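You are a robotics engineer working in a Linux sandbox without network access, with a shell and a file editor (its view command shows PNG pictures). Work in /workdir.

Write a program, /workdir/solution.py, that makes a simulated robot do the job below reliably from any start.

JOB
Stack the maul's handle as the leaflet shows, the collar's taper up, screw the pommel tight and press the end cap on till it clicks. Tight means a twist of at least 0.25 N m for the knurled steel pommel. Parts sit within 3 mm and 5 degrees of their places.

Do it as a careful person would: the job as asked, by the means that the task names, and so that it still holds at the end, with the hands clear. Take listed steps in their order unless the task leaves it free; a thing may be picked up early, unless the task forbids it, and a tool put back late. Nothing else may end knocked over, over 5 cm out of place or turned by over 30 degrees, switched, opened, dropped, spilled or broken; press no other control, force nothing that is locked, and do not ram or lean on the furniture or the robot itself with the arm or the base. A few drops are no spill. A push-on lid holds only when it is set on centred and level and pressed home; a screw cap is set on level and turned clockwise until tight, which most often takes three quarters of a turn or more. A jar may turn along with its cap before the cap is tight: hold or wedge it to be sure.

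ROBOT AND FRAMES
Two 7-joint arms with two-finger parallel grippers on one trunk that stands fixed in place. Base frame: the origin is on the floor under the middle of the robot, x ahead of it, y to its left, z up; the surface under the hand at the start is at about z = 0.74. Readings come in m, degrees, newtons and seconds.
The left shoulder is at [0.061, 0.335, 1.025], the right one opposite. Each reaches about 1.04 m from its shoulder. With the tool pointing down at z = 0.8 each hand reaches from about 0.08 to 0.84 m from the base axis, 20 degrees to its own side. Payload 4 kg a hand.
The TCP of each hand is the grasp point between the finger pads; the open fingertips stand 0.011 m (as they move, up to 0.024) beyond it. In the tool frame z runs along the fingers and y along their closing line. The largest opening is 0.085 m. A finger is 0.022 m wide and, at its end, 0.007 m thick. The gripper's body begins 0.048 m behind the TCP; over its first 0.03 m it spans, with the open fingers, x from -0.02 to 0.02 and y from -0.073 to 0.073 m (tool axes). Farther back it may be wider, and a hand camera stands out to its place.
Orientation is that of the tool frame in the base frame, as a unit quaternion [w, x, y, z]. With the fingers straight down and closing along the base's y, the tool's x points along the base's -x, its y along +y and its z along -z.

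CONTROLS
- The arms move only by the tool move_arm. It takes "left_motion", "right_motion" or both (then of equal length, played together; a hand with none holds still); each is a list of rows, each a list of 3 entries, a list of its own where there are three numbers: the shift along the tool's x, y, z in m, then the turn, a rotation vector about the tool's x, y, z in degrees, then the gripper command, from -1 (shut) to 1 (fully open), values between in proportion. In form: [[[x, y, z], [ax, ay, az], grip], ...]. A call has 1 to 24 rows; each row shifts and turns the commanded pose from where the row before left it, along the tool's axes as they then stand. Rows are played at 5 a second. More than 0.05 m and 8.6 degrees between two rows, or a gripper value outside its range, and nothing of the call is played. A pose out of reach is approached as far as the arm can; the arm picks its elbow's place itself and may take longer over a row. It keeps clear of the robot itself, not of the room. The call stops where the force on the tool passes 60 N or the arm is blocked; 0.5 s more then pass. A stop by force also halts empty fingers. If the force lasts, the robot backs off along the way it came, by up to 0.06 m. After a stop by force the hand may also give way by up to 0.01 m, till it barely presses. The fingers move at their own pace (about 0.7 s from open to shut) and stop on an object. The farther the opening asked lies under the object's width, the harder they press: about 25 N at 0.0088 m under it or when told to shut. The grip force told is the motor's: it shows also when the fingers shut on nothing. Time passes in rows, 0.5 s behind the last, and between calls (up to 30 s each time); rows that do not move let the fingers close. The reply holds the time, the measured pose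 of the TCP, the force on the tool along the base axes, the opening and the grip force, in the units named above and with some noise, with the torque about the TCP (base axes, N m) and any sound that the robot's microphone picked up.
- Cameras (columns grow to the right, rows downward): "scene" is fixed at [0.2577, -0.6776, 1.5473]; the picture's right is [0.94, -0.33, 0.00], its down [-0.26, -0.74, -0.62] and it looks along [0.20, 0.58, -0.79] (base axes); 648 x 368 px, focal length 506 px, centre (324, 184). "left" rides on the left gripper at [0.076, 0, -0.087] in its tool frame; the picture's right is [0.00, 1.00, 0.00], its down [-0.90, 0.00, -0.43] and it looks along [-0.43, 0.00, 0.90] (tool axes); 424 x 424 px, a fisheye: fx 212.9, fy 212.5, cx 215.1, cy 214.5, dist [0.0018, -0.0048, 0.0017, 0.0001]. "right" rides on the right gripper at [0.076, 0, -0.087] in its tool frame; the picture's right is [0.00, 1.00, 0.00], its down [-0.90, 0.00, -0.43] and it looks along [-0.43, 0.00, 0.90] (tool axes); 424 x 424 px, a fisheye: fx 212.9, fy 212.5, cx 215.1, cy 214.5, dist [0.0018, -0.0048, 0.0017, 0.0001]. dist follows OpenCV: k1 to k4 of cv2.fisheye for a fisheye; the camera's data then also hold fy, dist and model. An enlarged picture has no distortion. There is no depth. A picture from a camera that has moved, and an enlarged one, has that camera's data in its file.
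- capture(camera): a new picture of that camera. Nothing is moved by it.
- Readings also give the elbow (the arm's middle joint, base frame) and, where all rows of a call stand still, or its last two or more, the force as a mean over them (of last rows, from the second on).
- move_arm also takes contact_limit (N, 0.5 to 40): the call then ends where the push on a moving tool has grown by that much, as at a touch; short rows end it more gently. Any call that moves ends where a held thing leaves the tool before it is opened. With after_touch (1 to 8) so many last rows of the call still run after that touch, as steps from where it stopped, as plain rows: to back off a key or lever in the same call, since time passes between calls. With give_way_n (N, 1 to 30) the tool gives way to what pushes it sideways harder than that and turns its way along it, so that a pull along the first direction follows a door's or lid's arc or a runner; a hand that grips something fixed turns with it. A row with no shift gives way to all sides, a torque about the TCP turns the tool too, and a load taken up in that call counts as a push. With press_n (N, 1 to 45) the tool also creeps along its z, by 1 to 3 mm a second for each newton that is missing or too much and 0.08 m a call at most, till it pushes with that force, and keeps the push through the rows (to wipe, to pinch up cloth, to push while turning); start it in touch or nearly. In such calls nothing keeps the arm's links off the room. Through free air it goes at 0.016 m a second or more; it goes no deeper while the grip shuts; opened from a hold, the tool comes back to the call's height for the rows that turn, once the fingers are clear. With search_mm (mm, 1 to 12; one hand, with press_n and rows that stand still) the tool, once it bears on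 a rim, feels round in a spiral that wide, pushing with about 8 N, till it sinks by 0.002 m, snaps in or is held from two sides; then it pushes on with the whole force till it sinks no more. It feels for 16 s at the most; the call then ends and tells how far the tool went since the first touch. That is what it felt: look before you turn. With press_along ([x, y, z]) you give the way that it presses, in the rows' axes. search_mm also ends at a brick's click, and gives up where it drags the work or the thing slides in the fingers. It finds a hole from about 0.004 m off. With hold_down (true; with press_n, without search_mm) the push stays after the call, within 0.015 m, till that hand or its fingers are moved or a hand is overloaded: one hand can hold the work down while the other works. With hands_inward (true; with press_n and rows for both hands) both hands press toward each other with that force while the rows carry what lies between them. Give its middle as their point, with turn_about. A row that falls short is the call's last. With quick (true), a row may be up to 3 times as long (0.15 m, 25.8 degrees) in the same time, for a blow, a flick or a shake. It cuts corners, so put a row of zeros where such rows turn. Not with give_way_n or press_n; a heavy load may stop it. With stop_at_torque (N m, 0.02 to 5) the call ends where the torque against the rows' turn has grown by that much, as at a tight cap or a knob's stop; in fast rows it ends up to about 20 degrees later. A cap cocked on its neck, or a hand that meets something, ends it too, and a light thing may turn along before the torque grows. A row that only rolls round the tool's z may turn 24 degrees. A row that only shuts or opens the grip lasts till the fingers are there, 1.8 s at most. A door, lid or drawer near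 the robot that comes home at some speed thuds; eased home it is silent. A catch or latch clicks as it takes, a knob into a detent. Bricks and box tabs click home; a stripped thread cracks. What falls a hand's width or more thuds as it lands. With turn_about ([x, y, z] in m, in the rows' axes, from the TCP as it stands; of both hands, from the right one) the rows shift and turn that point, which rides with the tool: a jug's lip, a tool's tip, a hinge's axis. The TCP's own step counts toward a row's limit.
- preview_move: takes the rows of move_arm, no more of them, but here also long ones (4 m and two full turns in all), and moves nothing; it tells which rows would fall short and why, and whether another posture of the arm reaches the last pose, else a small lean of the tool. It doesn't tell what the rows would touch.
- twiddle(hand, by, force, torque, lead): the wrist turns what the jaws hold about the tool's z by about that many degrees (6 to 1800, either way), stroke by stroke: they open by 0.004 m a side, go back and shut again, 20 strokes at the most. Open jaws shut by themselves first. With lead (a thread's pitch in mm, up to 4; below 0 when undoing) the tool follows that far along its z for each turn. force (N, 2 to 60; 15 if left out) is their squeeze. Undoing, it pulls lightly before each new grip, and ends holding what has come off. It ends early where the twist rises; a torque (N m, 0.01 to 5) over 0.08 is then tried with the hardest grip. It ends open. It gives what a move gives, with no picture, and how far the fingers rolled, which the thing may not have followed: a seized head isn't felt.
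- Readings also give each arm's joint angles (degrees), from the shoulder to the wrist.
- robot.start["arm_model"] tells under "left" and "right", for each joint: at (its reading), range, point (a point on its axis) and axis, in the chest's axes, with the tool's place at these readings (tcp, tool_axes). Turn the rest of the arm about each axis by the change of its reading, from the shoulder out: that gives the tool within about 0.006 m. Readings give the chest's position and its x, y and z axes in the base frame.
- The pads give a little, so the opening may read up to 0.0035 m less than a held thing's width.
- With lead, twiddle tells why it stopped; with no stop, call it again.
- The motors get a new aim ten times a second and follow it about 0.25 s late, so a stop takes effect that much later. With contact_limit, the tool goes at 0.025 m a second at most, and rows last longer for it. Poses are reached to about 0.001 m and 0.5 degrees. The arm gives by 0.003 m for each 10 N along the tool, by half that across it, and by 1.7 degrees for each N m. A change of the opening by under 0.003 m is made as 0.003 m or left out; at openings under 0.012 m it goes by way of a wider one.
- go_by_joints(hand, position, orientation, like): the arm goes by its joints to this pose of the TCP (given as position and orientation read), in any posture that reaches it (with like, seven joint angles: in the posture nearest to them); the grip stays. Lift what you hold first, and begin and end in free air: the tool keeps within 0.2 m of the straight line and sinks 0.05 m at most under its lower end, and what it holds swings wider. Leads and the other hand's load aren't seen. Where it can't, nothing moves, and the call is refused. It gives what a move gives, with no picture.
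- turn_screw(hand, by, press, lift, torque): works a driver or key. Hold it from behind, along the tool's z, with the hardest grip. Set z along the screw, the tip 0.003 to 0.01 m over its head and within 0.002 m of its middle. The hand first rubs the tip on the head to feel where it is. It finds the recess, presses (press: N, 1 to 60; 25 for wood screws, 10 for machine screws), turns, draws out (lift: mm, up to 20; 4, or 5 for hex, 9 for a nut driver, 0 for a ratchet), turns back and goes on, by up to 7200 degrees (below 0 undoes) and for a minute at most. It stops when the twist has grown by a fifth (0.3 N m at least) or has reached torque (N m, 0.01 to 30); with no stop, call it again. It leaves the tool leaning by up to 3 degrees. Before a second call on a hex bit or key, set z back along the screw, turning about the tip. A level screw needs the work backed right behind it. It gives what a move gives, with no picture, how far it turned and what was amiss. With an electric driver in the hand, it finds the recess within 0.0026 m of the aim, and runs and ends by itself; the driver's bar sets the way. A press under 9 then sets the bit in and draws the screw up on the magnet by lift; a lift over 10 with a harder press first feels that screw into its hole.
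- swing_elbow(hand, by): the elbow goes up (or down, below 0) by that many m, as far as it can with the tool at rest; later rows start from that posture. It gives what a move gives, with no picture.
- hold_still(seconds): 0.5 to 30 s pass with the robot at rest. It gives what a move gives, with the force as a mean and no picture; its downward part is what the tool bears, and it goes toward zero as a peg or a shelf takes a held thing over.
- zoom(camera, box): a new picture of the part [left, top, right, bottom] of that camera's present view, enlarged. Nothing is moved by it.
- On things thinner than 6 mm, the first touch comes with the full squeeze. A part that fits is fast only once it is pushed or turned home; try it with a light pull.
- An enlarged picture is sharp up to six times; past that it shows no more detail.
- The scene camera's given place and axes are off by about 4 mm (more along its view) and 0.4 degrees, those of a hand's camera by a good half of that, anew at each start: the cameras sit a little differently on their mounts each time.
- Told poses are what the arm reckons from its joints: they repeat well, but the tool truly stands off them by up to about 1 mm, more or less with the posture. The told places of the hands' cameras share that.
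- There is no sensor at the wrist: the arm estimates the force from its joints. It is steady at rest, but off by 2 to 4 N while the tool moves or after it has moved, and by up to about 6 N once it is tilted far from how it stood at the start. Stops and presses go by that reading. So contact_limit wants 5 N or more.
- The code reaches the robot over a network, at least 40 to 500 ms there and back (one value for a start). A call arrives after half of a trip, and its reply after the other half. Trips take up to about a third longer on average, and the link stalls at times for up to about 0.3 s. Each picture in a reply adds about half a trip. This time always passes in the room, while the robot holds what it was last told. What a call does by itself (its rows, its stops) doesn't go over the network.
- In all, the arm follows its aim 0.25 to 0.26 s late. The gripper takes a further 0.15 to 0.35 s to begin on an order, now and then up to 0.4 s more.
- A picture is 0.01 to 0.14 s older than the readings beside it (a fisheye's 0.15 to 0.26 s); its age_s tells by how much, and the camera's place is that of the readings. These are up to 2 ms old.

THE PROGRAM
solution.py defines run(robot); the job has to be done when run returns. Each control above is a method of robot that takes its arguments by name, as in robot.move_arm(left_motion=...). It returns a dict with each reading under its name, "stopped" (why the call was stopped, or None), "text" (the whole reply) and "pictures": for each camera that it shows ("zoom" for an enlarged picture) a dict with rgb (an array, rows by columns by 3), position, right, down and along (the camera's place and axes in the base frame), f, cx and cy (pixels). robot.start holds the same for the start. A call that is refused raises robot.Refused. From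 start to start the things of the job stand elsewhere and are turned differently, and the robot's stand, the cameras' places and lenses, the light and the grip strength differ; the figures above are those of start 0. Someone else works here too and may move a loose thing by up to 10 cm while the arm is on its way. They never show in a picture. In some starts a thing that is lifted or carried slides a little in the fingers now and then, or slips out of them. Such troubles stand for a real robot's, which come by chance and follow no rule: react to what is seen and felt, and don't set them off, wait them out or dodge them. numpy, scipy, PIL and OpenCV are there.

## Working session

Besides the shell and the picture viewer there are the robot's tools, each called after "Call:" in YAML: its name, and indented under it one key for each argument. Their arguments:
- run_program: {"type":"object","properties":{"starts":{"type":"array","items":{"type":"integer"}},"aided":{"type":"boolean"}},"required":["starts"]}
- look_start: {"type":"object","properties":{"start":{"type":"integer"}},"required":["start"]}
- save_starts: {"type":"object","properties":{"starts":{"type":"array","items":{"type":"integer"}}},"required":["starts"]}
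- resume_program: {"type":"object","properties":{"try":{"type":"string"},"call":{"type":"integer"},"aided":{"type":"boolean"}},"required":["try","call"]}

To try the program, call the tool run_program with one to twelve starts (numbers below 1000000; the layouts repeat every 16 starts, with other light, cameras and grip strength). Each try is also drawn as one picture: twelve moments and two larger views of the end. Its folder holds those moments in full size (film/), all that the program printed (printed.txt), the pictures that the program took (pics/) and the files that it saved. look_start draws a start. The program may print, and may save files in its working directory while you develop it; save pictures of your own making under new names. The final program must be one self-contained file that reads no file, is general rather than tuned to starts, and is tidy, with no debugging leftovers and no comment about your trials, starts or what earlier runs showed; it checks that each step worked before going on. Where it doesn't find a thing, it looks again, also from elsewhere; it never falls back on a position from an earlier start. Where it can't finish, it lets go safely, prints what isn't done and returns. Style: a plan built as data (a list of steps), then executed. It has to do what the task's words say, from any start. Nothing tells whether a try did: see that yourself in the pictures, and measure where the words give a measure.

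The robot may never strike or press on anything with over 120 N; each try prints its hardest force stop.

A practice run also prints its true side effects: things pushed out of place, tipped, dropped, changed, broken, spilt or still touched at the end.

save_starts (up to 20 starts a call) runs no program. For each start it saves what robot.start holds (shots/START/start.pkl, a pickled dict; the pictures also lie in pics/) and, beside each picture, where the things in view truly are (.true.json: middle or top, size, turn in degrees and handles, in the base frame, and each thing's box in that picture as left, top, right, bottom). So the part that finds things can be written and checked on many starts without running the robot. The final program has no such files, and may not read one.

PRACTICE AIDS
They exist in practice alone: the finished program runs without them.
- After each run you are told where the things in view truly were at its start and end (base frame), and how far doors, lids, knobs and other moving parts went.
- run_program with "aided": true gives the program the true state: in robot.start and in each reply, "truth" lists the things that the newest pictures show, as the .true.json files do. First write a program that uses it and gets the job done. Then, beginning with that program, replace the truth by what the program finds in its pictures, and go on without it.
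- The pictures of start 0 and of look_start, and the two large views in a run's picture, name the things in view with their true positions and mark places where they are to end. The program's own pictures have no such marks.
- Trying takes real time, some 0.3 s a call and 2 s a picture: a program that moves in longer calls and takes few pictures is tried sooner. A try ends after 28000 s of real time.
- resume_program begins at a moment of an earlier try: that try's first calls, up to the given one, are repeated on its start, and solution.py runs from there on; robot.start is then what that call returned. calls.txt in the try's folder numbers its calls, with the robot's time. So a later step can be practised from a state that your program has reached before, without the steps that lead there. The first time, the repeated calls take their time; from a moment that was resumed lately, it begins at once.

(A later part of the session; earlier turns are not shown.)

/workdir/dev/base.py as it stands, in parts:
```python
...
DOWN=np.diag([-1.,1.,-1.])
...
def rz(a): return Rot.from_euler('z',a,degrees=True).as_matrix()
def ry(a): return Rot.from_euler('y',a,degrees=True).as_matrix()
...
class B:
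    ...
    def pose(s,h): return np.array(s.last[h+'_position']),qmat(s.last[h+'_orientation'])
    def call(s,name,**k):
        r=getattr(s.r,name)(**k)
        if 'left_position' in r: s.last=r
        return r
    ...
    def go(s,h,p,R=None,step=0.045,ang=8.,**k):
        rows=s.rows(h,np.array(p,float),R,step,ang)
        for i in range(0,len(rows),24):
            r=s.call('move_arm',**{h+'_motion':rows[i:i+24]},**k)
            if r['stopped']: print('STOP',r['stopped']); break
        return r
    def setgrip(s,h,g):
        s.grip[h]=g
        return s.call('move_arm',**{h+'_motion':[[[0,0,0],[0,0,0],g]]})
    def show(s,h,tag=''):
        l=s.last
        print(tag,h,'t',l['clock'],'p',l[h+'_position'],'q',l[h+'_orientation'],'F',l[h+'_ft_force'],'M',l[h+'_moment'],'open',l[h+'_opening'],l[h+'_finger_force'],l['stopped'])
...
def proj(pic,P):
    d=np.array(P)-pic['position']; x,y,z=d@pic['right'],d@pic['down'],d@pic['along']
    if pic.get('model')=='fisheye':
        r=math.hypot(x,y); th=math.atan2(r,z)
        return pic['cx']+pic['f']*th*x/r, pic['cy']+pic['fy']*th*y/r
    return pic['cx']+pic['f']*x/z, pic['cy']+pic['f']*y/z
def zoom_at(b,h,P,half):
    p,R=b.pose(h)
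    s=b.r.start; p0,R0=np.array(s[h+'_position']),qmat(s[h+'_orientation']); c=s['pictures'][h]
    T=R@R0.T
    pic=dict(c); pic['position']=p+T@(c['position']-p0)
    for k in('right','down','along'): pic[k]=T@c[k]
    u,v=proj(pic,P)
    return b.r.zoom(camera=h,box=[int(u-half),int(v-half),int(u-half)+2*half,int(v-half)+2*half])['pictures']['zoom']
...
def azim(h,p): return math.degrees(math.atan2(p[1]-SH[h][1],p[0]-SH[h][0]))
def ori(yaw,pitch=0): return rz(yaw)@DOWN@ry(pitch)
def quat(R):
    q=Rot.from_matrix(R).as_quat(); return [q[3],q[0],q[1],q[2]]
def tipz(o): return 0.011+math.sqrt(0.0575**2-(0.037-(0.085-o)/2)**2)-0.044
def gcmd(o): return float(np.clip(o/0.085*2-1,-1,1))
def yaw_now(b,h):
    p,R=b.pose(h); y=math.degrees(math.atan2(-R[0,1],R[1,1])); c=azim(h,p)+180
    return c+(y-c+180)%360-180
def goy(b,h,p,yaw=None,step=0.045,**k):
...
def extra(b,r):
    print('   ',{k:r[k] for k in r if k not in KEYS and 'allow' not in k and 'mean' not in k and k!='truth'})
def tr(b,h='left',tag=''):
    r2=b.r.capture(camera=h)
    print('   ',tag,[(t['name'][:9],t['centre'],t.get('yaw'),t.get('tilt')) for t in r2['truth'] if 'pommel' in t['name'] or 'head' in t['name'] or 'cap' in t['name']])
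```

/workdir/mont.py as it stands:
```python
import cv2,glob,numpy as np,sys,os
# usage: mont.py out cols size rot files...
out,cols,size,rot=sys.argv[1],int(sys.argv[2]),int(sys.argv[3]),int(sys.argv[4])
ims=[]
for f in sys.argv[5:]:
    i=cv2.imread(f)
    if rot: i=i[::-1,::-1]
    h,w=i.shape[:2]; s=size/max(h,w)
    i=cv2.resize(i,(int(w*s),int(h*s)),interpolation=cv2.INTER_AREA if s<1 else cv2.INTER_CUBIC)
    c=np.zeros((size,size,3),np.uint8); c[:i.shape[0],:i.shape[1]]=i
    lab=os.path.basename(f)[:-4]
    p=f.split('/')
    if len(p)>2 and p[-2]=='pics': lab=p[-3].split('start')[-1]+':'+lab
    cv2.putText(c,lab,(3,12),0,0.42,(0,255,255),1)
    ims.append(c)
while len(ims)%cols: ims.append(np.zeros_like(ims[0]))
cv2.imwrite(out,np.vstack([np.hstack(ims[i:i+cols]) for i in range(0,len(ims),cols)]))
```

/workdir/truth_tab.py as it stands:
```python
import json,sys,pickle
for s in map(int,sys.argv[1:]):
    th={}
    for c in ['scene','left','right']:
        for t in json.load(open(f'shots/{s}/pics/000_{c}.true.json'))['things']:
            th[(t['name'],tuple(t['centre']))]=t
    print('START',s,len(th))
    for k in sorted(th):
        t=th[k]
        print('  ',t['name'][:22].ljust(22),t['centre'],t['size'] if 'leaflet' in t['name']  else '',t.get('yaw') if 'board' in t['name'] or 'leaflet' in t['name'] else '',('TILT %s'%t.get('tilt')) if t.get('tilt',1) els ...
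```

Call:
resume_program:
  try: "008_start0"
  call: 183
  aided: true

```text
start 0: the program ran to its end; ended at 442 s after 25 calls; force stops 0; side effects: maul head is still touched; picture: runs/009_start0/film.png
truly, at the start (base frame, m): maul head middle [0.428, -0.022, 0.851], turned 64.0 degrees; brass collar middle [0.429, -0.369, 0.76], turned -45.0 degrees; black leather washer middle [0.622, 0.133, 0.758], turned -175.0 degrees; red leather washer middle [0.393, -0.14, 0.758], turned 50.0 degrees; brass shim middle [0.485, -0.286, 0.763], turned -88.0 degrees; orange leather washer middle [0.626, 0.045, 0.759], turned -133.0 degrees; cream leather washer middle [0.489, -0.225, 0.759], turned -2.0 degrees; orange leather washer middle [0.624, -0.336, 0.759], turned 98.0 degrees; cream leather washer middle [0.428, 0.185, 0.759], turned -107.0 degrees; brass shim middle [0.475, 0.084, 0.763], turned -88.0 degrees; red leather washer middle [0.362, 0.067, 0.758], turned 116.0 degrees; black leather washer middle [0.598, -0.072, 0.758], turned -1.0 degrees; knurled steel pommel middle [0.507, 0.016, 0.76], turned -67.0 degrees; brass end cap middle [0.475, -0.095, 0.76], turned 115.0 degrees; maul board middle [0.509, -0.055, 0.753], turned -88.0 degrees
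truly, at the end (base frame, m): maul head middle [0.429, -0.023, 0.851], turned 64.0 degrees; brass collar middle [0.429, -0.022, 0.832], turned -5.0 degrees; black leather washer middle [0.429, -0.023, 0.843], turned 156.0 degrees; red leather washer middle [0.429, -0.023, 0.852], turned -165.0 degrees; brass shim middle [0.429, -0.023, 0.858], turned -60.0 degrees; orange leather washer middle [0.428, -0.022, 0.865], turned -148.0 degrees; cream leather washer middle [0.429, -0.022, 0.876], turned 26.0 degrees; orange leather washer middle [0.429, -0.022, 0.887], turned 141.0 degrees; cream leather washer middle [0.429, -0.022, 0.898], turned -129.0 degrees; brass shim middle [0.429, -0.023, 0.905], turned 160.0 degrees; red leather washer middle [0.429, -0.023, 0.911], turned -28.0 degrees; black leather washer middle [0.428, -0.023, 0.92], turned 27.0 degrees; knurled steel pommel middle [0.429, -0.023, 0.931], turned -162.0 degrees; maul board middle [0.509, -0.055, 0.753], turned -88.0 degrees; maul leaflet middle [0.813, -0.154, 0.873], turned -88.0 degrees
 left t 422.9 p [0.4285, -0.0225, 0.9488] q [0.0, -0.485, 0.875, -0.004] F [1.1, 0.4, 0.9] M [-0.18, 0.15, 0.06] open 0.037 24.7 None
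0 56.5 -0.05 0.2 [] None None
1 54.5 0.01 0.27 [63.0, -156.0] None None
2 52.5 0.28 0.04 [] None None
3 50.2 -0.01 0.32 [64.0, -156.0] None None
4 48.3 0.02 0.33 [] None None
5 46.2 0.13 0.16 [64.0, -156.0] None None
6 44.0 0.19 0.18 [] None None
7 42.1 0.04 0.31 [64.0, -156.0] None None
8 40.1 0.08 0.27 [] None None
9 38.5 0.29 0.0 [63.0, -157.0] None None
10 36.9 0.53 -0.17 [] None None
11 34.8 0.34 -0.09 [63.0, -159.0] None None
12 32.8 0.42 -0.23 [] None None
13 30.9 0.34 -0.12 [63.0, -162.0] None None
 left t 442.3 p [0.4288, -0.0226, 0.9496] q [0.0, -0.258, 0.966, -0.003] F [0.8, -0.7, -0.9] M [-0.02, 0.13, 0.05] open 0.0505 0.1 None
```

```bash
cd /workdir; cat > dev/x7.py <<'E'
def run(robot):
    b=B(robot); h='left'; g='right'; b.grip[g]=-1
    b.last=robot.hold_still(seconds=0.5)
    b.grip[h]=gcmd(0.05)
    b.call('move_arm',left_motion=[[[0,0,0],[0,0,-20],b.grip[h]]]*6)
    b.setgrip(h,-1); b.show(h)
    for i in range(30):
        r=b.call('move_arm',left_motion=[[[0,0,0],[0,0,3.0],-1],[[0,0,0],[0,0,0],-1],[[0,0,0],[0,0,0],-1]])
        t=[t for t in robot.capture(camera='left')['truth'] if 'pommel' in t['name'] or 'head' in t['name']] if i%2 else []
        print(i,'%.1f'%yaw_now(b,h),r['left_moment'][2],r['right_moment'][2],r['left_opening'],[x['yaw'] for x in t],*[r[k] for k in r if 'sound' in k or 'hear' in k])
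        if abs(r['left_moment'][2])>1.3: break
    b.setgrip(h,gcmd(0.05)); b.show(h)
E
cat dev/base.py dev/x7.py > solution.py
```

```text
(no output)
```

Call:
resume_program:
  try: "008_start0"
  call: 183
  aided: true

```text
start 0: the program ran to its end; ended at 462 s after 49 calls; force stops 0; side effects: maul head is still touched; picture: runs/010_start0/film.png
truly, at the start (base frame, m): maul head middle [0.428, -0.022, 0.851], turned 64.0 degrees; brass collar middle [0.429, -0.369, 0.76], turned -45.0 degrees; black leather washer middle [0.622, 0.133, 0.758], turned -175.0 degrees; red leather washer middle [0.393, -0.14, 0.758], turned 50.0 degrees; brass shim middle [0.485, -0.286, 0.763], turned -88.0 degrees; orange leather washer middle [0.626, 0.045, 0.759], turned -133.0 degrees; cream leather washer middle [0.489, -0.225, 0.759], turned -2.0 degrees; orange leather washer middle [0.624, -0.336, 0.759], turned 98.0 degrees; cream leather washer middle [0.428, 0.185, 0.759], turned -107.0 degrees; brass shim middle [0.475, 0.084, 0.763], turned -88.0 degrees; red leather washer middle [0.362, 0.067, 0.758], turned 116.0 degrees; black leather washer middle [0.598, -0.072, 0.758], turned -1.0 degrees; knurled steel pommel middle [0.507, 0.016, 0.76], turned -67.0 degrees; brass end cap middle [0.475, -0.095, 0.76], turned 115.0 degrees; maul board middle [0.509, -0.055, 0.753], turned -88.0 degrees
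truly, at the end (base frame, m): maul head middle [0.429, -0.023, 0.851], turned 64.0 degrees; brass collar middle [0.428, -0.022, 0.832], turned -5.0 degrees; black leather washer middle [0.429, -0.023, 0.843], turned 156.0 degrees; red leather washer middle [0.429, -0.023, 0.852], turned -165.0 degrees; brass shim middle [0.428, -0.023, 0.858], turned -60.0 degrees; orange leather washer middle [0.428, -0.022, 0.865], turned -148.0 degrees; cream leather washer middle [0.429, -0.022, 0.876], turned 26.0 degrees; orange leather washer middle [0.429, -0.022, 0.887], turned 141.0 degrees; cream leather washer middle [0.429, -0.022, 0.898], turned -129.0 degrees; brass shim middle [0.429, -0.022, 0.905], turned 160.0 degrees; red leather washer middle [0.429, -0.023, 0.911], turned -28.0 degrees; black leather washer middle [0.428, -0.022, 0.92], turned 27.0 degrees; knurled steel pommel middle [0.429, -0.023, 0.931], turned -165.0 degrees; maul board middle [0.509, -0.055, 0.753], turned -88.0 degrees; maul leaflet middle [0.813, -0.154, 0.873], turned -88.0 degrees
 left t 423.4 p [0.4286, -0.0225, 0.9492] q [0.0, 0.754, -0.657, 0.002] F [-0.1, 1.0, 0.7] M [-0.21, -0.06, -0.05] open 0.036 24.7 None
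0 95.6 0.26 -0.19 0.036 []
1 92.8 0.46 -0.38 0.036 [63.0, -161.0]
2 89.8 0.44 -0.32 0.0363 []
3 86.5 0.45 -0.24 0.0363 [63.0, -161.0]
4 83.4 0.22 -0.12 0.037 []
5 80.5 0.32 -0.2 0.037 [63.0, -161.0]
6 77.3 0.28 -0.02 0.037 []
7 74.5 0.15 0.01 0.037 [63.0, -161.0]
8 71.3 0.08 0.05 0.0363 []
9 68.2 0.06 0.11 0.0363 [64.0, -161.0]
10 65.3 0.13 0.11 0.036 []
11 62.7 0.37 -0.21 0.0356 [63.0, -162.0]
12 59.7 0.46 -0.31 0.036 []
13 56.7 0.49 -0.36 0.0363 [63.0, -164.0]
14 53.7 0.37 -0.27 0.0363 []
15 50.6 0.28 -0.18 0.037 [63.0, -164.0]
16 47.5 0.32 -0.18 0.037 []
17 44.2 0.18 -0.13 0.037 [63.0, -164.0]
18 41.3 0.26 -0.09 0.037 []
19 38.2 0.17 -0.06 0.0363 [63.0, -164.0]
20 34.9 0.11 0.03 0.0363 []
21 32.2 -0.04 0.17 0.036 [64.0, -164.0]
22 29.5 0.47 -0.25 0.0356 []
23 26.7 0.39 -0.23 0.036 [63.0, -165.0]
24 23.5 0.31 -0.24 0.0363 []
25 20.8 0.37 -0.23 0.037 [63.0, -166.0]
26 17.6 0.25 -0.11 0.037 []
27 14.2 0.29 -0.18 0.037 [63.0, -166.0]
28 11.4 0.19 -0.05 0.037 []
29 8.3 0.16 -0.06 0.037 [63.0, -166.0]
 left t 462.4 p [0.4287, -0.0217, 0.9475] q [0.001, -0.072, 0.997, -0.003] F [0.1, -0.5, -0.5] M [-0.06, -0.04, 0.01] open 0.0502 0.1 None
```

```bash
cd /workdir; cat > dev/x7.py <<'E'
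def run(robot):
    b=B(robot); h='left'; g='right'; b.grip[g]=-1
    b.last=robot.hold_still(seconds=0.5)
    for tq in (0.35,0.45,0.45,0.6,0.8,1.2):
        r=b.call('twiddle',hand=h,by=90,force=15,lead=1.25,torque=tq)
        t=[t for t in robot.capture(camera='left')['truth'] if 'pommel' in t['name'] or 'head' in t['name']]
        print(tq,r['clock'],[x['yaw'] for x in t],r['stopped'],end=''); extra(b,r)
E
cat dev/base.py dev/x7.py > solution.py
```

```text
(no output)
```

Call:
resume_program:
  try: "008_start0"
  call: 183
  aided: true

```text
start 0: the program ran to its end; ended at 545 s after 13 calls; force stops 0; side effects: maul head is still touched; picture: runs/011_start0/film.png
truly, at the start (base frame, m): maul head middle [0.428, -0.022, 0.851], turned 64.0 degrees; brass collar middle [0.429, -0.369, 0.76], turned -45.0 degrees; black leather washer middle [0.622, 0.133, 0.758], turned -175.0 degrees; red leather washer middle [0.393, -0.14, 0.758], turned 50.0 degrees; brass shim middle [0.485, -0.286, 0.763], turned -88.0 degrees; orange leather washer middle [0.626, 0.045, 0.759], turned -133.0 degrees; cream leather washer middle [0.489, -0.225, 0.759], turned -2.0 degrees; orange leather washer middle [0.624, -0.336, 0.759], turned 98.0 degrees; cream leather washer middle [0.428, 0.185, 0.759], turned -107.0 degrees; brass shim middle [0.475, 0.084, 0.763], turned -88.0 degrees; red leather washer middle [0.362, 0.067, 0.758], turned 116.0 degrees; black leather washer middle [0.598, -0.072, 0.758], turned -1.0 degrees; knurled steel pommel middle [0.507, 0.016, 0.76], turned -67.0 degrees; brass end cap middle [0.475, -0.095, 0.76], turned 115.0 degrees; maul board middle [0.509, -0.055, 0.753], turned -88.0 degrees
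truly, at the end (base frame, m): maul head middle [0.429, -0.023, 0.851], turned 63.0 degrees; brass collar middle [0.429, -0.023, 0.832], turned -5.0 degrees; black leather washer middle [0.429, -0.023, 0.843], turned 156.0 degrees; red leather washer middle [0.429, -0.023, 0.852], turned -165.0 degrees; brass shim middle [0.428, -0.023, 0.858], turned -60.0 degrees; orange leather washer middle [0.428, -0.022, 0.865], turned -148.0 degrees; cream leather washer middle [0.429, -0.023, 0.876], turned 25.0 degrees; orange leather washer middle [0.429, -0.022, 0.887], turned 141.0 degrees; cream leather washer middle [0.429, -0.022, 0.898], turned -129.0 degrees; brass shim middle [0.429, -0.023, 0.905], turned 160.0 degrees; red leather washer middle [0.429, -0.023, 0.911], turned -28.0 degrees; black leather washer middle [0.428, -0.023, 0.92], turned 27.0 degrees; knurled steel pommel middle [0.429, -0.023, 0.931], turned -167.0 degrees; maul board middle [0.509, -0.055, 0.753], turned -88.0 degrees; maul leaflet middle [0.813, -0.154, 0.873], turned -88.0 degrees
0.35 432.6 [64.0, -164.0] the twist at the wrist rose to the torque asked for    {'fingers rolled': 1.0, 'strokes': 2}
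0.45 458.4 [64.0, -165.0] None    {'fingers rolled': 90.0, 'strokes': 4}
0.45 481.9 [64.0, -166.0] None    {'fingers rolled': 90.0, 'strokes': 2}
0.6 506.6 [64.0, -166.0] None    {'fingers rolled': 90.0, 'strokes': 3}
0.8 529.8 [63.0, -167.0] None    {'fingers rolled': 90.0, 'strokes': 2}
1.2 545.0 [63.0, -167.0] None    {'fingers rolled': 90.0, 'strokes': 2}
```

```bash
cd /workdir; cat > dev/x8.py <<'E'
def run(robot):
    b=B(robot); h='left'; g='right'; b.grip[g]=-1
    b.last=robot.hold_still(seconds=0.5)
    b.grip[h]=gcmd(0.055)
    H=np.array([0.4287,-0.0226,0.947])
    p,_=b.pose(h); goy(b,h,p+[0,0,0.08]); 
    b.setgrip(g,1); p,R=b.pose(g); b.go(g,p+[0,-0.1,0.02]); b.go(g,p+[0,-0.2,0.2],ori(270)); goy(b,g,[0.4,-0.38,1.08],180)
    print(b.last['right_joint angles'])
    c=np.array([0.475,-0.095,0.754]); b.grip[h]=gcmd(0.032)
    y=120
    goy(b,h,[c[0],c[1],1.02],y); zt=0.7555+tipz(0.018)
    goy(b,h,[c[0],c[1],zt+0.02],y); goy(b,h,[c[0],c[1],zt],y,step=0.01); hang=b.pose(h)[0][2]-0.754
    b.setgrip(h,-1); b.show(h)
    goy(b,h,[c[0],c[1],1.02],y); goy(b,h,[H[0],H[1],1.017],135); zoom_at(b,h,H,80); tr(b)
    goy(b,h,[H[0],H[1],H[2]+hang+0.003],step=0.02)
    r=goy(b,h,[H[0],H[1],H[2]+hang-0.015],step=0.001,contact_limit=6); b.show(h); print('underside',b.pose(h)[0][2]-hang); tr(b)
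    for i in range(12):
        r=b.call('move_arm',left_motion=[[[0,0,0.001],[0,0,0],-1],[[0,0,0],[0,0,0],-1],[[0,0,0],[0,0,0],-1]])
        print(i,'%.4f'%(b.pose(h)[0][2]-hang),r['left_ft_force'],r['left_opening'],r['stopped'],end=''); extra(b,r)
    tr(b); zoom_at(b,h,H,50)
E
cat dev/base.py dev/x8.py > solution.py
```

```text
(no output)
```

Call:
resume_program:
  try: "008_start0"
  call: 183
  aided: true

```text
start 0: the program crashed; ended at 442 s after 12 calls; force stops 0; side effects: maul cap is still touched; picture: runs/012_start0/film.png
truly, at the start (base frame, m): maul head middle [0.428, -0.022, 0.851], turned 64.0 degrees; brass collar middle [0.429, -0.369, 0.76], turned -45.0 degrees; black leather washer middle [0.622, 0.133, 0.758], turned -175.0 degrees; red leather washer middle [0.393, -0.14, 0.758], turned 50.0 degrees; brass shim middle [0.485, -0.286, 0.763], turned -88.0 degrees; orange leather washer middle [0.626, 0.045, 0.759], turned -133.0 degrees; cream leather washer middle [0.489, -0.225, 0.759], turned -2.0 degrees; orange leather washer middle [0.624, -0.336, 0.759], turned 98.0 degrees; cream leather washer middle [0.428, 0.185, 0.759], turned -107.0 degrees; brass shim middle [0.475, 0.084, 0.763], turned -88.0 degrees; red leather washer middle [0.362, 0.067, 0.758], turned 116.0 degrees; black leather washer middle [0.598, -0.072, 0.758], turned -1.0 degrees; knurled steel pommel middle [0.507, 0.016, 0.76], turned -67.0 degrees; brass end cap middle [0.475, -0.095, 0.76], turned 115.0 degrees; maul board middle [0.509, -0.055, 0.753], turned -88.0 degrees
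truly, at the end (base frame, m): maul head middle [0.429, -0.023, 0.851], turned 64.0 degrees; brass collar middle [0.429, -0.022, 0.832], turned -5.0 degrees; black leather washer middle [0.429, -0.023, 0.843], turned 156.0 degrees; red leather washer middle [0.429, -0.023, 0.852], turned -165.0 degrees; brass shim middle [0.428, -0.023, 0.858], turned -60.0 degrees; orange leather washer middle [0.428, -0.022, 0.865], turned -148.0 degrees; cream leather washer middle [0.429, -0.022, 0.876], turned 26.0 degrees; orange leather washer middle [0.429, -0.022, 0.887], turned 141.0 degrees; cream leather washer middle [0.429, -0.022, 0.898], turned -129.0 degrees; brass shim middle [0.429, -0.022, 0.905], turned 161.0 degrees; red leather washer middle [0.429, -0.023, 0.911], turned -27.0 degrees; black leather washer middle [0.428, -0.022, 0.92], turned 27.0 degrees; knurled steel pommel middle [0.429, -0.023, 0.931], turned -156.0 degrees; brass end cap middle [0.43, -0.024, 0.997], turned 129.0 degrees; maul board middle [0.509, -0.055, 0.753], turned -88.0 degrees; maul leaflet middle [0.813, -0.154, 0.873], turned -88.0 degrees
[-14.2, 4.6, -6.0, 95.4, 0.3, 79.8, 8.0]
 left t 438.5 p [0.4749, -0.0948, 0.78] q [-0.001, 0.866, -0.499, -0.001] F [0.4, 0.7, 0.5] M [-0.09, 0.04, 0.09] open 0.0182 24.5 None
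Traceback (most recent call last):
  File "solution.py", line 106, in run
    goy(b,h,[c[0],c[1],1.02],y); goy(b,h,[H[0],H[1],1.017],135); zoom_at(b,h,H,80); tr(b)
                                                                 ~~~~~~~^^^^^^^^^^
  File "solution.py", line 48, in zoom_at
    s=b.r.start; p0,R0=np.array(s[h+'_position']),qmat(s[h+'_orientation']); c=s['pictures'][h]
                                                                               ~~~~~~~~~~~~~^^^
KeyError: 'left'
```

```bash
cd /workdir; python3 - <<'E'
s=open('dev/base.py').read()
a=s.index("    s=b.r.start; p0,R0"); e=s.index("    u,v=proj(pic,P)")
s=s[:a]+"""    pic=dict(position=p+R@[0.076,0,-0.087],right=R@[0,1,0],down=R@[-0.9024,0,-0.4309],along=R@[-0.4309,0,0.9024],model='fisheye',f=212.9,fy=212.5,cx=215.1,cy=214.5)
"""+s[e:]
open('dev/base.py','w').write(s)
E
cat dev/base.py dev/x8.py > solution.py
```

```text
(no output)
```

Call:
resume_program:
  try: "008_start0"
  call: 183
  aided: true

```text
start 0: the program ran to its end; ended at 460 s after 31 calls; force stops 0; side effects: maul pommel is still touched; maul cap is still touched; picture: runs/013_start0/film.png
truly, at the start (base frame, m): maul head middle [0.428, -0.022, 0.851], turned 64.0 degrees; brass collar middle [0.429, -0.369, 0.76], turned -45.0 degrees; black leather washer middle [0.622, 0.133, 0.758], turned -175.0 degrees; red leather washer middle [0.393, -0.14, 0.758], turned 50.0 degrees; brass shim middle [0.485, -0.286, 0.763], turned -88.0 degrees; orange leather washer middle [0.626, 0.045, 0.759], turned -133.0 degrees; cream leather washer middle [0.489, -0.225, 0.759], turned -2.0 degrees; orange leather washer middle [0.624, -0.336, 0.759], turned 98.0 degrees; cream leather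 washer middle [0.428, 0.185, 0.759], turned -107.0 degrees; brass shim middle [0.475, 0.084, 0.763], turned -88.0 degrees; red leather washer middle [0.362, 0.067, 0.758], turned 116.0 degrees; black leather washer middle [0.598, -0.072, 0.758], turned -1.0 degrees; knurled steel pommel middle [0.507, 0.016, 0.76], turned -67.0 degrees; brass end cap middle [0.475, -0.095, 0.76], turned 115.0 degrees; maul board middle [0.509, -0.055, 0.753], turned -88.0 degrees
truly, at the end (base frame, m): maul head middle [0.429, -0.023, 0.851], turned 63.0 degrees; brass collar middle [0.429, -0.023, 0.833], turned -5.0 degrees; black leather washer middle [0.43, -0.023, 0.844], turned 156.0 degrees; red leather washer middle [0.429, -0.023, 0.852], turned -166.0 degrees; brass shim middle [0.429, -0.023, 0.858], turned -60.0 degrees; orange leather washer middle [0.429, -0.023, 0.865], turned -148.0 degrees; cream leather washer middle [0.43, -0.023, 0.876], turned 25.0 degrees; orange leather washer middle [0.43, -0.023, 0.887], turned 141.0 degrees; cream leather washer middle [0.43, -0.023, 0.898], turned -130.0 degrees; brass shim middle [0.43, -0.023, 0.905], turned 160.0 degrees; red leather washer middle [0.43, -0.023, 0.911], turned -28.0 degrees; black leather washer middle [0.429, -0.023, 0.92], turned 27.0 degrees; knurled steel pommel middle [0.43, -0.023, 0.931], turned -156.0 degrees; brass end cap middle [0.43, -0.023, 0.946], turned 128.0 degrees; maul board middle [0.509, -0.055, 0.753], turned -88.0 degrees; maul leaflet middle [0.813, -0.154, 0.873], turned -88.0 degrees
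short right [ 0.0003  0.0015 -0.0009] [-13.9, 4.9, -6.1, 95.3, 0.5, 79.8, 7.8]
[-13.9, 4.9, -6.1, 95.3, 0.5, 79.8, 7.8]
 left t 437.9 p [0.4754, -0.0951, 0.7789] q [-0.002, 0.864, -0.503, -0.001] F [0.5, 0.6, 0.5] M [-0.22, 0.03, -0.01] open 0.0182 24.8 None
short left [0.0005 0.0002 0.0014] [39.4, 42.8, -15.1, 49.2, 9.9, 89.2, 9.1]
     [('maul head', [0.429, -0.023, 0.851], 64.0, 0), ('knurled s', [0.429, -0.023, 0.931], -156.0, 0), ('brass end', [0.429, -0.022, 0.998], 130.0, 0)]
STOP stopped in row 15 (left hand): the force on the tool changed by as much as was asked; the commanded pose now lies on the row's line, as far along as the tool got
short left [0.0003 0.     0.0076] [35.7, 31.4, -12.9, 80.1, 7.1, 68.8, -4.4]
{'stopped in row 15 (left hand)': "the force on the tool changed by as much as was asked; the commanded pose now lies on the row's line, as far along as the tool got"}
 left t 445.9 p [0.429, -0.0226, 0.9648] q [0.003, 0.925, -0.381, 0.004] F [-0.1, 0.7, 1.4] M [-0.08, 0.13, 0.08] open 0.0182 25.0 stopped in row 15 (left hand): the force on the tool changed by as much as was asked; the commanded pose now lies on the row's line, as far along as the tool got
underside 0.9396
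     [('maul head', [0.429, -0.023, 0.851], 64.0, 0), ('knurled s', [0.429, -0.023, 0.931], -156.0, 0), ('brass end', [0.429, -0.023, 0.947], 130.0, 1)]
0 0.9395 [0.0, 0.5, 2.8] 0.0182 None    {}
1 0.9394 [-0.1, 0.8, 4.7] 0.0182 None    {}
2 0.9394 [-0.5, 1.1, 6.3] 0.0182 None    {}
3 0.9393 [-0.8, 1.4, 8.1] 0.0182 None    {}
4 0.9392 [-1.1, 1.8, 9.5] 0.0182 None    {}
5 0.9385 [-1.1, 1.9, 9.6] 0.0182 None    {'heard': 'snap'}
6 0.9385 [-1.2, 2.0, 10.9] 0.0182 None    {}
7 0.9384 [-1.3, 2.2, 12.4] 0.0182 None    {}
8 0.9377 [-1.2, 2.1, 13.4] 0.0182 None    {}
9 0.9371 [-1.1, 2.4, 13.5] 0.0175 None    {}
10 0.9370 [-1.1, 2.5, 14.0] 0.0175 None    {}
11 0.9371 [-1.6, 2.7, 15.8] 0.0175 None    {}
     [('maul head', [0.429, -0.023, 0.851], 63.0, 0), ('knurled s', [0.43, -0.023, 0.931], -156.0, 0), ('brass end', [0.43, -0.023, 0.946], 128.0, 0)]
```

```bash
cd /workdir; df -h . | tail -1
cat > dev/x9.py <<'E'
ORDER=['collar','black','red','shim','orange','cream','orange','cream','shim','red','black','pommel','cap']
PY={'left':90,'right':270}
def nominal(b,h):
    p,R=b.pose(h)
    return dict(position=p+R@[0.076,0,-0.087],right=R@[0,1,0],down=R@[-0.9024,0,-0.4309],along=R@[-0.4309,0,0.9024],model='fisheye',f=212.9,fy=212.5,cx=215.1,cy=214.5)
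DATA=[]; WORLD={}
def snap(b,h,tag,pts=None,**meta):
    if pts is None:
        r=b.r.capture(camera=h); pic=r['pictures'][h]
    else:
        c=nominal(b,h); uv=np.array([proj(c,P) for P in pts]); lo=np.clip(uv.min(0),0,423); hi=np.clip(uv.max(0),1,424)
        r=b.r.zoom(camera=h,box=[int(lo[0]),int(lo[1]),int(hi[0]),int(hi[1])]); pic=r['pictures']['zoom']
    pic=dict(pic); pic['rgb']=cv2.imencode('.png',pic['rgb'])[1]
    DATA.append(dict(tag=tag,arm=h,pic=pic,pose=b.pose(h),opening=b.last[h+'_opening'],truth=r['truth'],clock=b.last['clock'],**meta))
    return r['truth']
def sq(c,a,bb=None):
    bb=bb or a
    return [np.array(c)+[i*a,j*bb,0] for i in(-1,0,1) for j in(-1,0,1) if (i==0)!=(j==0)]
def boxd(q,x0,x1,y): return math.hypot(max(x0-q[0],q[0]-x1,0),max(abs(q[1])-y,0))
def choose_yaw(h,c,H,others,o,along=None):
    mid=azim(h,c)+180; best=None
    for y in np.arange(mid-140,mid+141,5):
        R=ori(y); q=R.T@(H-c)
        cl=min(math.hypot(q[0],q[1])-0.042-0.019,boxd(q,-0.02,0.02,0.07)-0.029,boxd(q,-0.055,0.1,0.018)-0.019,boxd(q,0,0.08,0.047)-0.019)
        for P,r in others:
            q=R.T@(P-c); cl=min(cl,2*(boxd(q,-0.012,0.012,o/2+0.012)-r))
        s=min(cl,0.025)*1000-abs(y-PY[h])*0.01
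        if along is not None: s-=abs((y+90)%180-90)
        if best is None or s>best[0]: best=(s,y,cl)
    return best[1]
def run(robot):
    try: main(robot)
    finally: pickle.dump(DATA,open('data.pkl','wb'))
def main(robot):
    b=B(robot); LOG=open('log.txt','w')
    global print
    P=print
    def print(*a,**k): P(*a,file=LOG,flush=True,**k)
    for h,s in(('left',1),('right',-1)):
        try: r=b.call('go_by_joints',hand=h,position=[0.42,0.30*s,1.10],orientation=quat(ori(180-60*s)),like=[0,10,0,85,0,85,60])
        except robot.Refused as e: P('REF',h,e)
        print(h,b.last[h+'_joint angles'])
    T={}
    def merge(tt):
        for t in tt:
            if 'centre' in t: T[(t['name'],tuple(t['centre']))]=t
    merge(robot.start['truth'])
    for h,s in(('left',1),('right',-1)):
        goy(b,h,[0.45,0.28*s,1.10],PY[h]); merge(snap(b,h,'raw'))
    bd=[t for t in T.values() if 'board' in t['name']][0]; bc=np.array(bd['centre']); bc[2]=0.76
    def park(h):
        goy(b,h,[0.40,0.42*(1 if h=='left' else -1),1.08],180-(60 if h=='left' else -60))
    park('right')
    for h,s in(('left',1),('right',-1)):
        for off in(0.09,0.29):
            c=bc+[0,s*off,0]
            goy(b,h,[c[0],c[1]+s*0.03,1.09],PY[h]); merge(snap(b,h,'survey',sq(c,0.22,0.18)))
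            if off<0.1:
                b.setgrip(h,gcmd(0.045)); p,R=b.pose(h)
                snap(b,h,'fingers',[p+R@q for q in ([0,-0.04,0.01],[0,0.04,0.01],[0.025,0,0.03],[-0.02,0,0])])
                b.setgrip(h,1)
        park(h)
    T=list(T.values()); H=np.array([t for t in T if 'head' in t['name']][0]['centre']); H[2]=0.947
    top=0.826; cur=None
    for n in ORDER:
      if n=='cap' or n=='pommel': pass
      for attempt in range(3):
        cands=[t for t in T if n in t['name']]
        if not cands: P('no',n); return
        t=cands[0]
        c=np.array(t['centre']); D=t['size'][0]; th=t['size'][2]
        h='left' if c[1]>0 else 'right'
        if cur and cur!=h: park(cur)
        cur=h; b.grip[h]=gcmd(D+0.014)
        for k in range(3):
            y=choose_yaw(h,c,H,[(np.array(u['centre']),u['size'][0]/2) for u in T if u is not t and 'size' in u and u['size'][0]<0.05],D+0.014,along=1 if t['tilt']>10 else None)
            p=b.pose(h)[0]; goy(b,h,[p[0],p[1],max(p[2],1.01)])
            goy(b,h,[c[0],c[1],1.01],y)
            goy(b,h,[c[0],c[1],0.83],y)
            snap(b,h,'hover',sq(c,0.045),name=n)
            tt=snap(b,h,'hoverraw',name=n)
            u=min([u for u in tt if n in u['name'] and u['centre'][2]<0.8],key=lambda u:np.linalg.norm(u['centre']-c))
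            d=np.linalg.norm(u['centre']-c); t.update(u); c=np.array(t['centre'])
            if d<0.004: break
            P('MOVED',n,round(d,3),b.last['clock'])
        z0=t['foot_top_z'][0]
        if t['tilt']>10 and t['tilt']<170:
            out=np.sign(c[0]-bc[0]); g=c+[out*0.005,0,0]; zt=0.747+tipz(D)
            goy(b,h,[g[0],g[1],zt+0.02],y); goy(b,h,[g[0],g[1],zt],y,step=0.005,contact_limit=6); b.setgrip(h,-1); b.show(h,'tilted')
            goy(b,h,[g[0],g[1],zt+0.05],y); snap(b,h,'heldtilt',sq(c+[0,0,0.05],0.035),name=n)
            spots=[np.array([c[0]-out*0.05,c[1]+dy,0.76]) for dy in (0,0.03,-0.03,0.06,-0.06)]
            sp=max(spots,key=lambda s:min(np.linalg.norm((s-u['centre'])[:2]) for u in T if u is not t and 'board' not in u['name']))
            goy(b,h,[sp[0],sp[1],zt+0.05],y); goy(b,h,[sp[0],sp[1],zt+0.0155],y,step=0.01); b.setgrip(h,gcmd(D+0.014)); goy(b,h,[sp[0],sp[1],0.83],y)
            tt=snap(b,h,'hover',sq(sp,0.045),name=n)
            u=min([u for u in tt if n in u['name']],key=lambda u:np.linalg.norm(u['centre']-sp)); t.update(u); P('flattened',u['tilt'],np.round(u['centre']-sp,3))
            continue
        zt=(z0+0.0015 if z0<0.758 else 0.759)+tipz(D)
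        goy(b,h,[c[0],c[1],zt+0.015],y,step=0.02)
        goy(b,h,[c[0],c[1],zt],y,step=0.005,contact_limit=6)
        hang=b.pose(h)[0][2]-z0
        b.setgrip(h,-1); b.show(h,n); t0=b.last['clock']
        if abs(b.last[h+'_opening']-D)>0.003: P('EMPTY',n,b.last[h+'_opening'])
        r=goy(b,h,[c[0],c[1],1.02],y)
        if not r['stopped']: r=goy(b,h,[H[0],H[1],1.02],PY[h])
        if r['stopped'] or abs(b.last[h+'_opening']-D)>0.003:
            P('SLIP',n,r['stopped'],r.get('heard'),round(b.last['clock']-t0,1),b.pose(h)[0],b.last[h+'_opening'])
            b.call('hold_still',seconds=2); tt=snap(b,h,'slipraw',name=n)
            us=[u for u in tt if n in u['name'] and not any(v is not t and v['name']==u['name'] and np.linalg.norm(np.array(v['centre'])-u['centre'])<0.005 for v in T) and np.hypot(*(u['centre']-H)[:2])>0.005]
            P('   now',[(u['centre'],u['tilt']) for u in us],'from',c)
            if not us: return
            t.update(us[0]); continue
        for k in range(3):
            p,R=b.pose(h)
            tt=snap(b,h,'place',[p+R@q for q in([-0.03,0,0.01],[0,0.035,0.02],[0,-0.035,0.02])]+[H*[1,1,0]+[0,0,0.754]+R@[0.04,0,0]],name=n,top=top)
            hd=[u for u in tt if 'head' in u['name']]
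            if not hd: hd=[u for u in snap(b,h,'lostraw') if 'head' in u['name']]
            d=np.linalg.norm((hd[0]['centre']-H)[:2]); H[:2]=hd[0]['centre'][:2]
            if d<0.004: break
            P('HEAD MOVED',round(d,3),n,b.last['clock']); goy(b,h,[H[0],H[1],1.02])
        u=[u for u in tt if n in u['name'] and u['centre'][2]>0.96]
        off=np.zeros(3)
        if u:
            off=np.array(u[0]['centre'])-p; off[2]+=hang-th/2
            if np.abs(off).max()>0.002 or u[0]['tilt']>2: P('SLID',n,np.round(R.T@off,4),u[0]['tilt'])
            else: off*=0
        A=H-off; hang-=off[2]
        goy(b,h,[A[0],A[1],H[2]+hang+0.004],step=0.02)
        r=goy(b,h,[A[0],A[1],H[2]+hang-0.016],step=0.004,contact_limit=6); b.show(h,'thread')
        if n=='cap': break
        if r['stopped'] and n!='pommel': P('BLOCKED',n,r['stopped'][:60],b.pose(h)[0][2]-hang)
        if n!='pommel':
            r=goy(b,h,[A[0],A[1],max(H[2]-0.048+0.004,top+hang+0.002)],step=0.01,contact_limit=6); b.show(h,'low')
        p,R=b.pose(h)
        snap(b,h,'low',[p+R@q for q in([-0.03,0,-0.02],[0,0.035,0.02],[0,-0.035,0.02])]+[H*[1,1,0]+[0,0,0.78]+R@[0.03,0,0]],name=n,top=top)
        r=b.setgrip(h,gcmd(D+0.014))
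        if r.get('heard'): P('heard',n,r['heard'])
        goy(b,h,[H[0],H[1],1.01]); top+=th; T.remove(t)
        p,R=b.pose(h)
        snap(b,h,'after',[H+R@q for q in([-0.025,0,0],[0,0.03,0],[0,-0.03,0])]+[H*[1,1,0]+[0,0,0.754]+R@[0.04,0,0]],name=n,top=top)
        break
      else: P('gave up',n); return
    P('done')
E
cat dev/base.py dev/x9.py > solution.py
```

```text
/dev/vda        252G  1.5G   80G   2% /
```

Call:
run_program:
  starts: [19,21]
  aided: true

```text
start 19: the program ran to its end; ended at 416 s after 272 calls; force stops 0; side effects: maul cap is still touched; picture: runs/014_start19/film.png
truly, at the start (base frame, m): maul head middle [0.343, 0.147, 0.851], turned -179.0 degrees; brass collar middle [0.295, -0.246, 0.76], turned -172.0 degrees; black leather washer middle [0.599, 0.264, 0.758], turned -36.0 degrees; red leather washer middle [0.491, -0.039, 0.758], turned -151.0 degrees; brass shim middle [0.427, -0.251, 0.763], turned -89.0 degrees; orange leather washer middle [0.627, -0.034, 0.756], turned 96.0 degrees; cream leather washer middle [0.314, -0.148, 0.759], turned 11.0 degrees; orange leather washer middle [0.421, -0.349, 0.759], turned 67.0 degrees; cream leather washer middle [0.451, 0.29, 0.759], turned -115.0 degrees; brass shim middle [0.418, 0.119, 0.763], turned -89.0 degrees; red leather washer middle [0.497, 0.034, 0.758], turned -118.0 degrees; black leather washer middle [0.554, -0.03, 0.758], turned -156.0 degrees; knurled steel pommel middle [0.351, 0.035, 0.76], turned -27.0 degrees; brass end cap middle [0.463, -0.09, 0.76], turned 137.0 degrees; maul board middle [0.451, -0.02, 0.753], turned -89.0 degrees
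truly, at the end (base frame, m): maul head middle [0.343, 0.147, 0.851], turned -179.0 degrees; brass collar middle [0.343, 0.147, 0.832], turned -167.0 degrees; black leather washer middle [0.343, 0.147, 0.843], turned -45.0 degrees; red leather washer middle [0.343, 0.147, 0.852], turned -151.0 degrees; brass shim middle [0.343, 0.147, 0.858], turned -85.0 degrees; orange leather washer middle [0.343, 0.147, 0.865], turned 107.0 degrees; cream leather washer middle [0.343, 0.147, 0.876], turned 13.0 degrees; orange leather washer middle [0.342, 0.147, 0.887], turned 72.0 degrees; cream leather washer middle [0.343, 0.148, 0.898], turned -109.0 degrees; brass shim middle [0.343, 0.148, 0.905], turned 167.0 degrees; red leather washer middle [0.343, 0.147, 0.911], turned -118.0 degrees; black leather washer middle [0.342, 0.147, 0.92], turned -161.0 degrees; knurled steel pommel middle [0.343, 0.147, 0.936], turned -26.0 degrees; brass end cap middle [0.343, 0.148, 0.953], turned 136.0 degrees; maul board middle [0.451, -0.02, 0.753], turned -89.0 degrees; yellow duster middle [0.612, 0.559, 0.763], its own corners [[0.721, 0.585, 0.742], [0.627, 0.568, 0.74], [0.535, 0.468, 0.741], [0.633, 0.588, 0.802]], 20% lying open
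flattened 0 [-0.014 -0.001 -0.001]
done

start 21: the program ran to its end; ended at 398 s after 303 calls; force stops 0; side effects: maul cap is still touched; picture: runs/014_start21/film.png
truly, at the start (base frame, m): maul head middle [0.516, -0.108, 0.851], turned -70.0 degrees; brass collar middle [0.658, -0.241, 0.76], turned -121.0 degrees; black leather washer middle [0.719, 0.233, 0.758], turned 81.0 degrees; red leather washer middle [0.548, 0.054, 0.758], turned -37.0 degrees; brass shim middle [0.525, -0.265, 0.763], turned -90.0 degrees; orange leather washer middle [0.731, 0.034, 0.756], turned 18.0 degrees; cream leather washer middle [0.391, -0.163, 0.759], turned -161.0 degrees; orange leather washer middle [0.608, -0.351, 0.759], turned 134.0 degrees; cream leather washer middle [0.527, 0.254, 0.759], turned 113.0 degrees; brass shim middle [0.525, 0.105, 0.763], turned -90.0 degrees; red leather washer middle [0.38, -0.052, 0.755], turned 58.0 degrees; black leather washer middle [0.609, -0.035, 0.758], turned 55.0 degrees; knurled steel pommel middle [0.644, 0.287, 0.76], turned -120.0 degrees; brass end cap middle [0.43, 0.031, 0.76], turned -109.0 degrees; maul board middle [0.555, -0.035, 0.753], turned -90.0 degrees; yellow duster middle [0.712, 0.509, 0.763], its own corners [[0.821, 0.535, 0.742], [0.727, 0.519, 0.74], [0.635, 0.418, 0.741], [0.732, 0.538, 0.802]], 20% lying open
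truly, at the end (base frame, m): maul head middle [0.515, -0.108, 0.851], turned -70.0 degrees; brass collar middle [0.515, -0.108, 0.832], turned -121.0 degrees; black leather washer middle [0.515, -0.108, 0.843], turned 71.0 degrees; red leather washer middle [0.514, -0.108, 0.852], turned -41.0 degrees; brass shim middle [0.515, -0.108, 0.858], turned -89.0 degrees; orange leather washer middle [0.515, -0.108, 0.865], turned 17.0 degrees; cream leather washer middle [0.515, -0.108, 0.876], turned -163.0 degrees; orange leather washer middle [0.515, -0.108, 0.887], turned 136.0 degrees; cream leather washer middle [0.515, -0.108, 0.898], turned 107.0 degrees; brass shim middle [0.515, -0.108, 0.905], turned -98.0 degrees; red leather washer middle [0.515, -0.108, 0.911], turned 14.0 degrees; black leather washer middle [0.515, -0.108, 0.92], turned 56.0 degrees; knurled steel pommel middle [0.515, -0.108, 0.936], turned -121.0 degrees; brass end cap middle [0.515, -0.107, 0.949], turned -110.0 degrees; maul board middle [0.555, -0.035, 0.753], turned -90.0 degrees; maul leaflet middle [0.907, 0.013, 0.873], turned -90.0 degrees
flattened 12 [-0.015 -0.003  0.003]
flattened 0 [-0.006  0.    -0.001]
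flattened 0 [ 0.012 -0.    -0.002]
done
```

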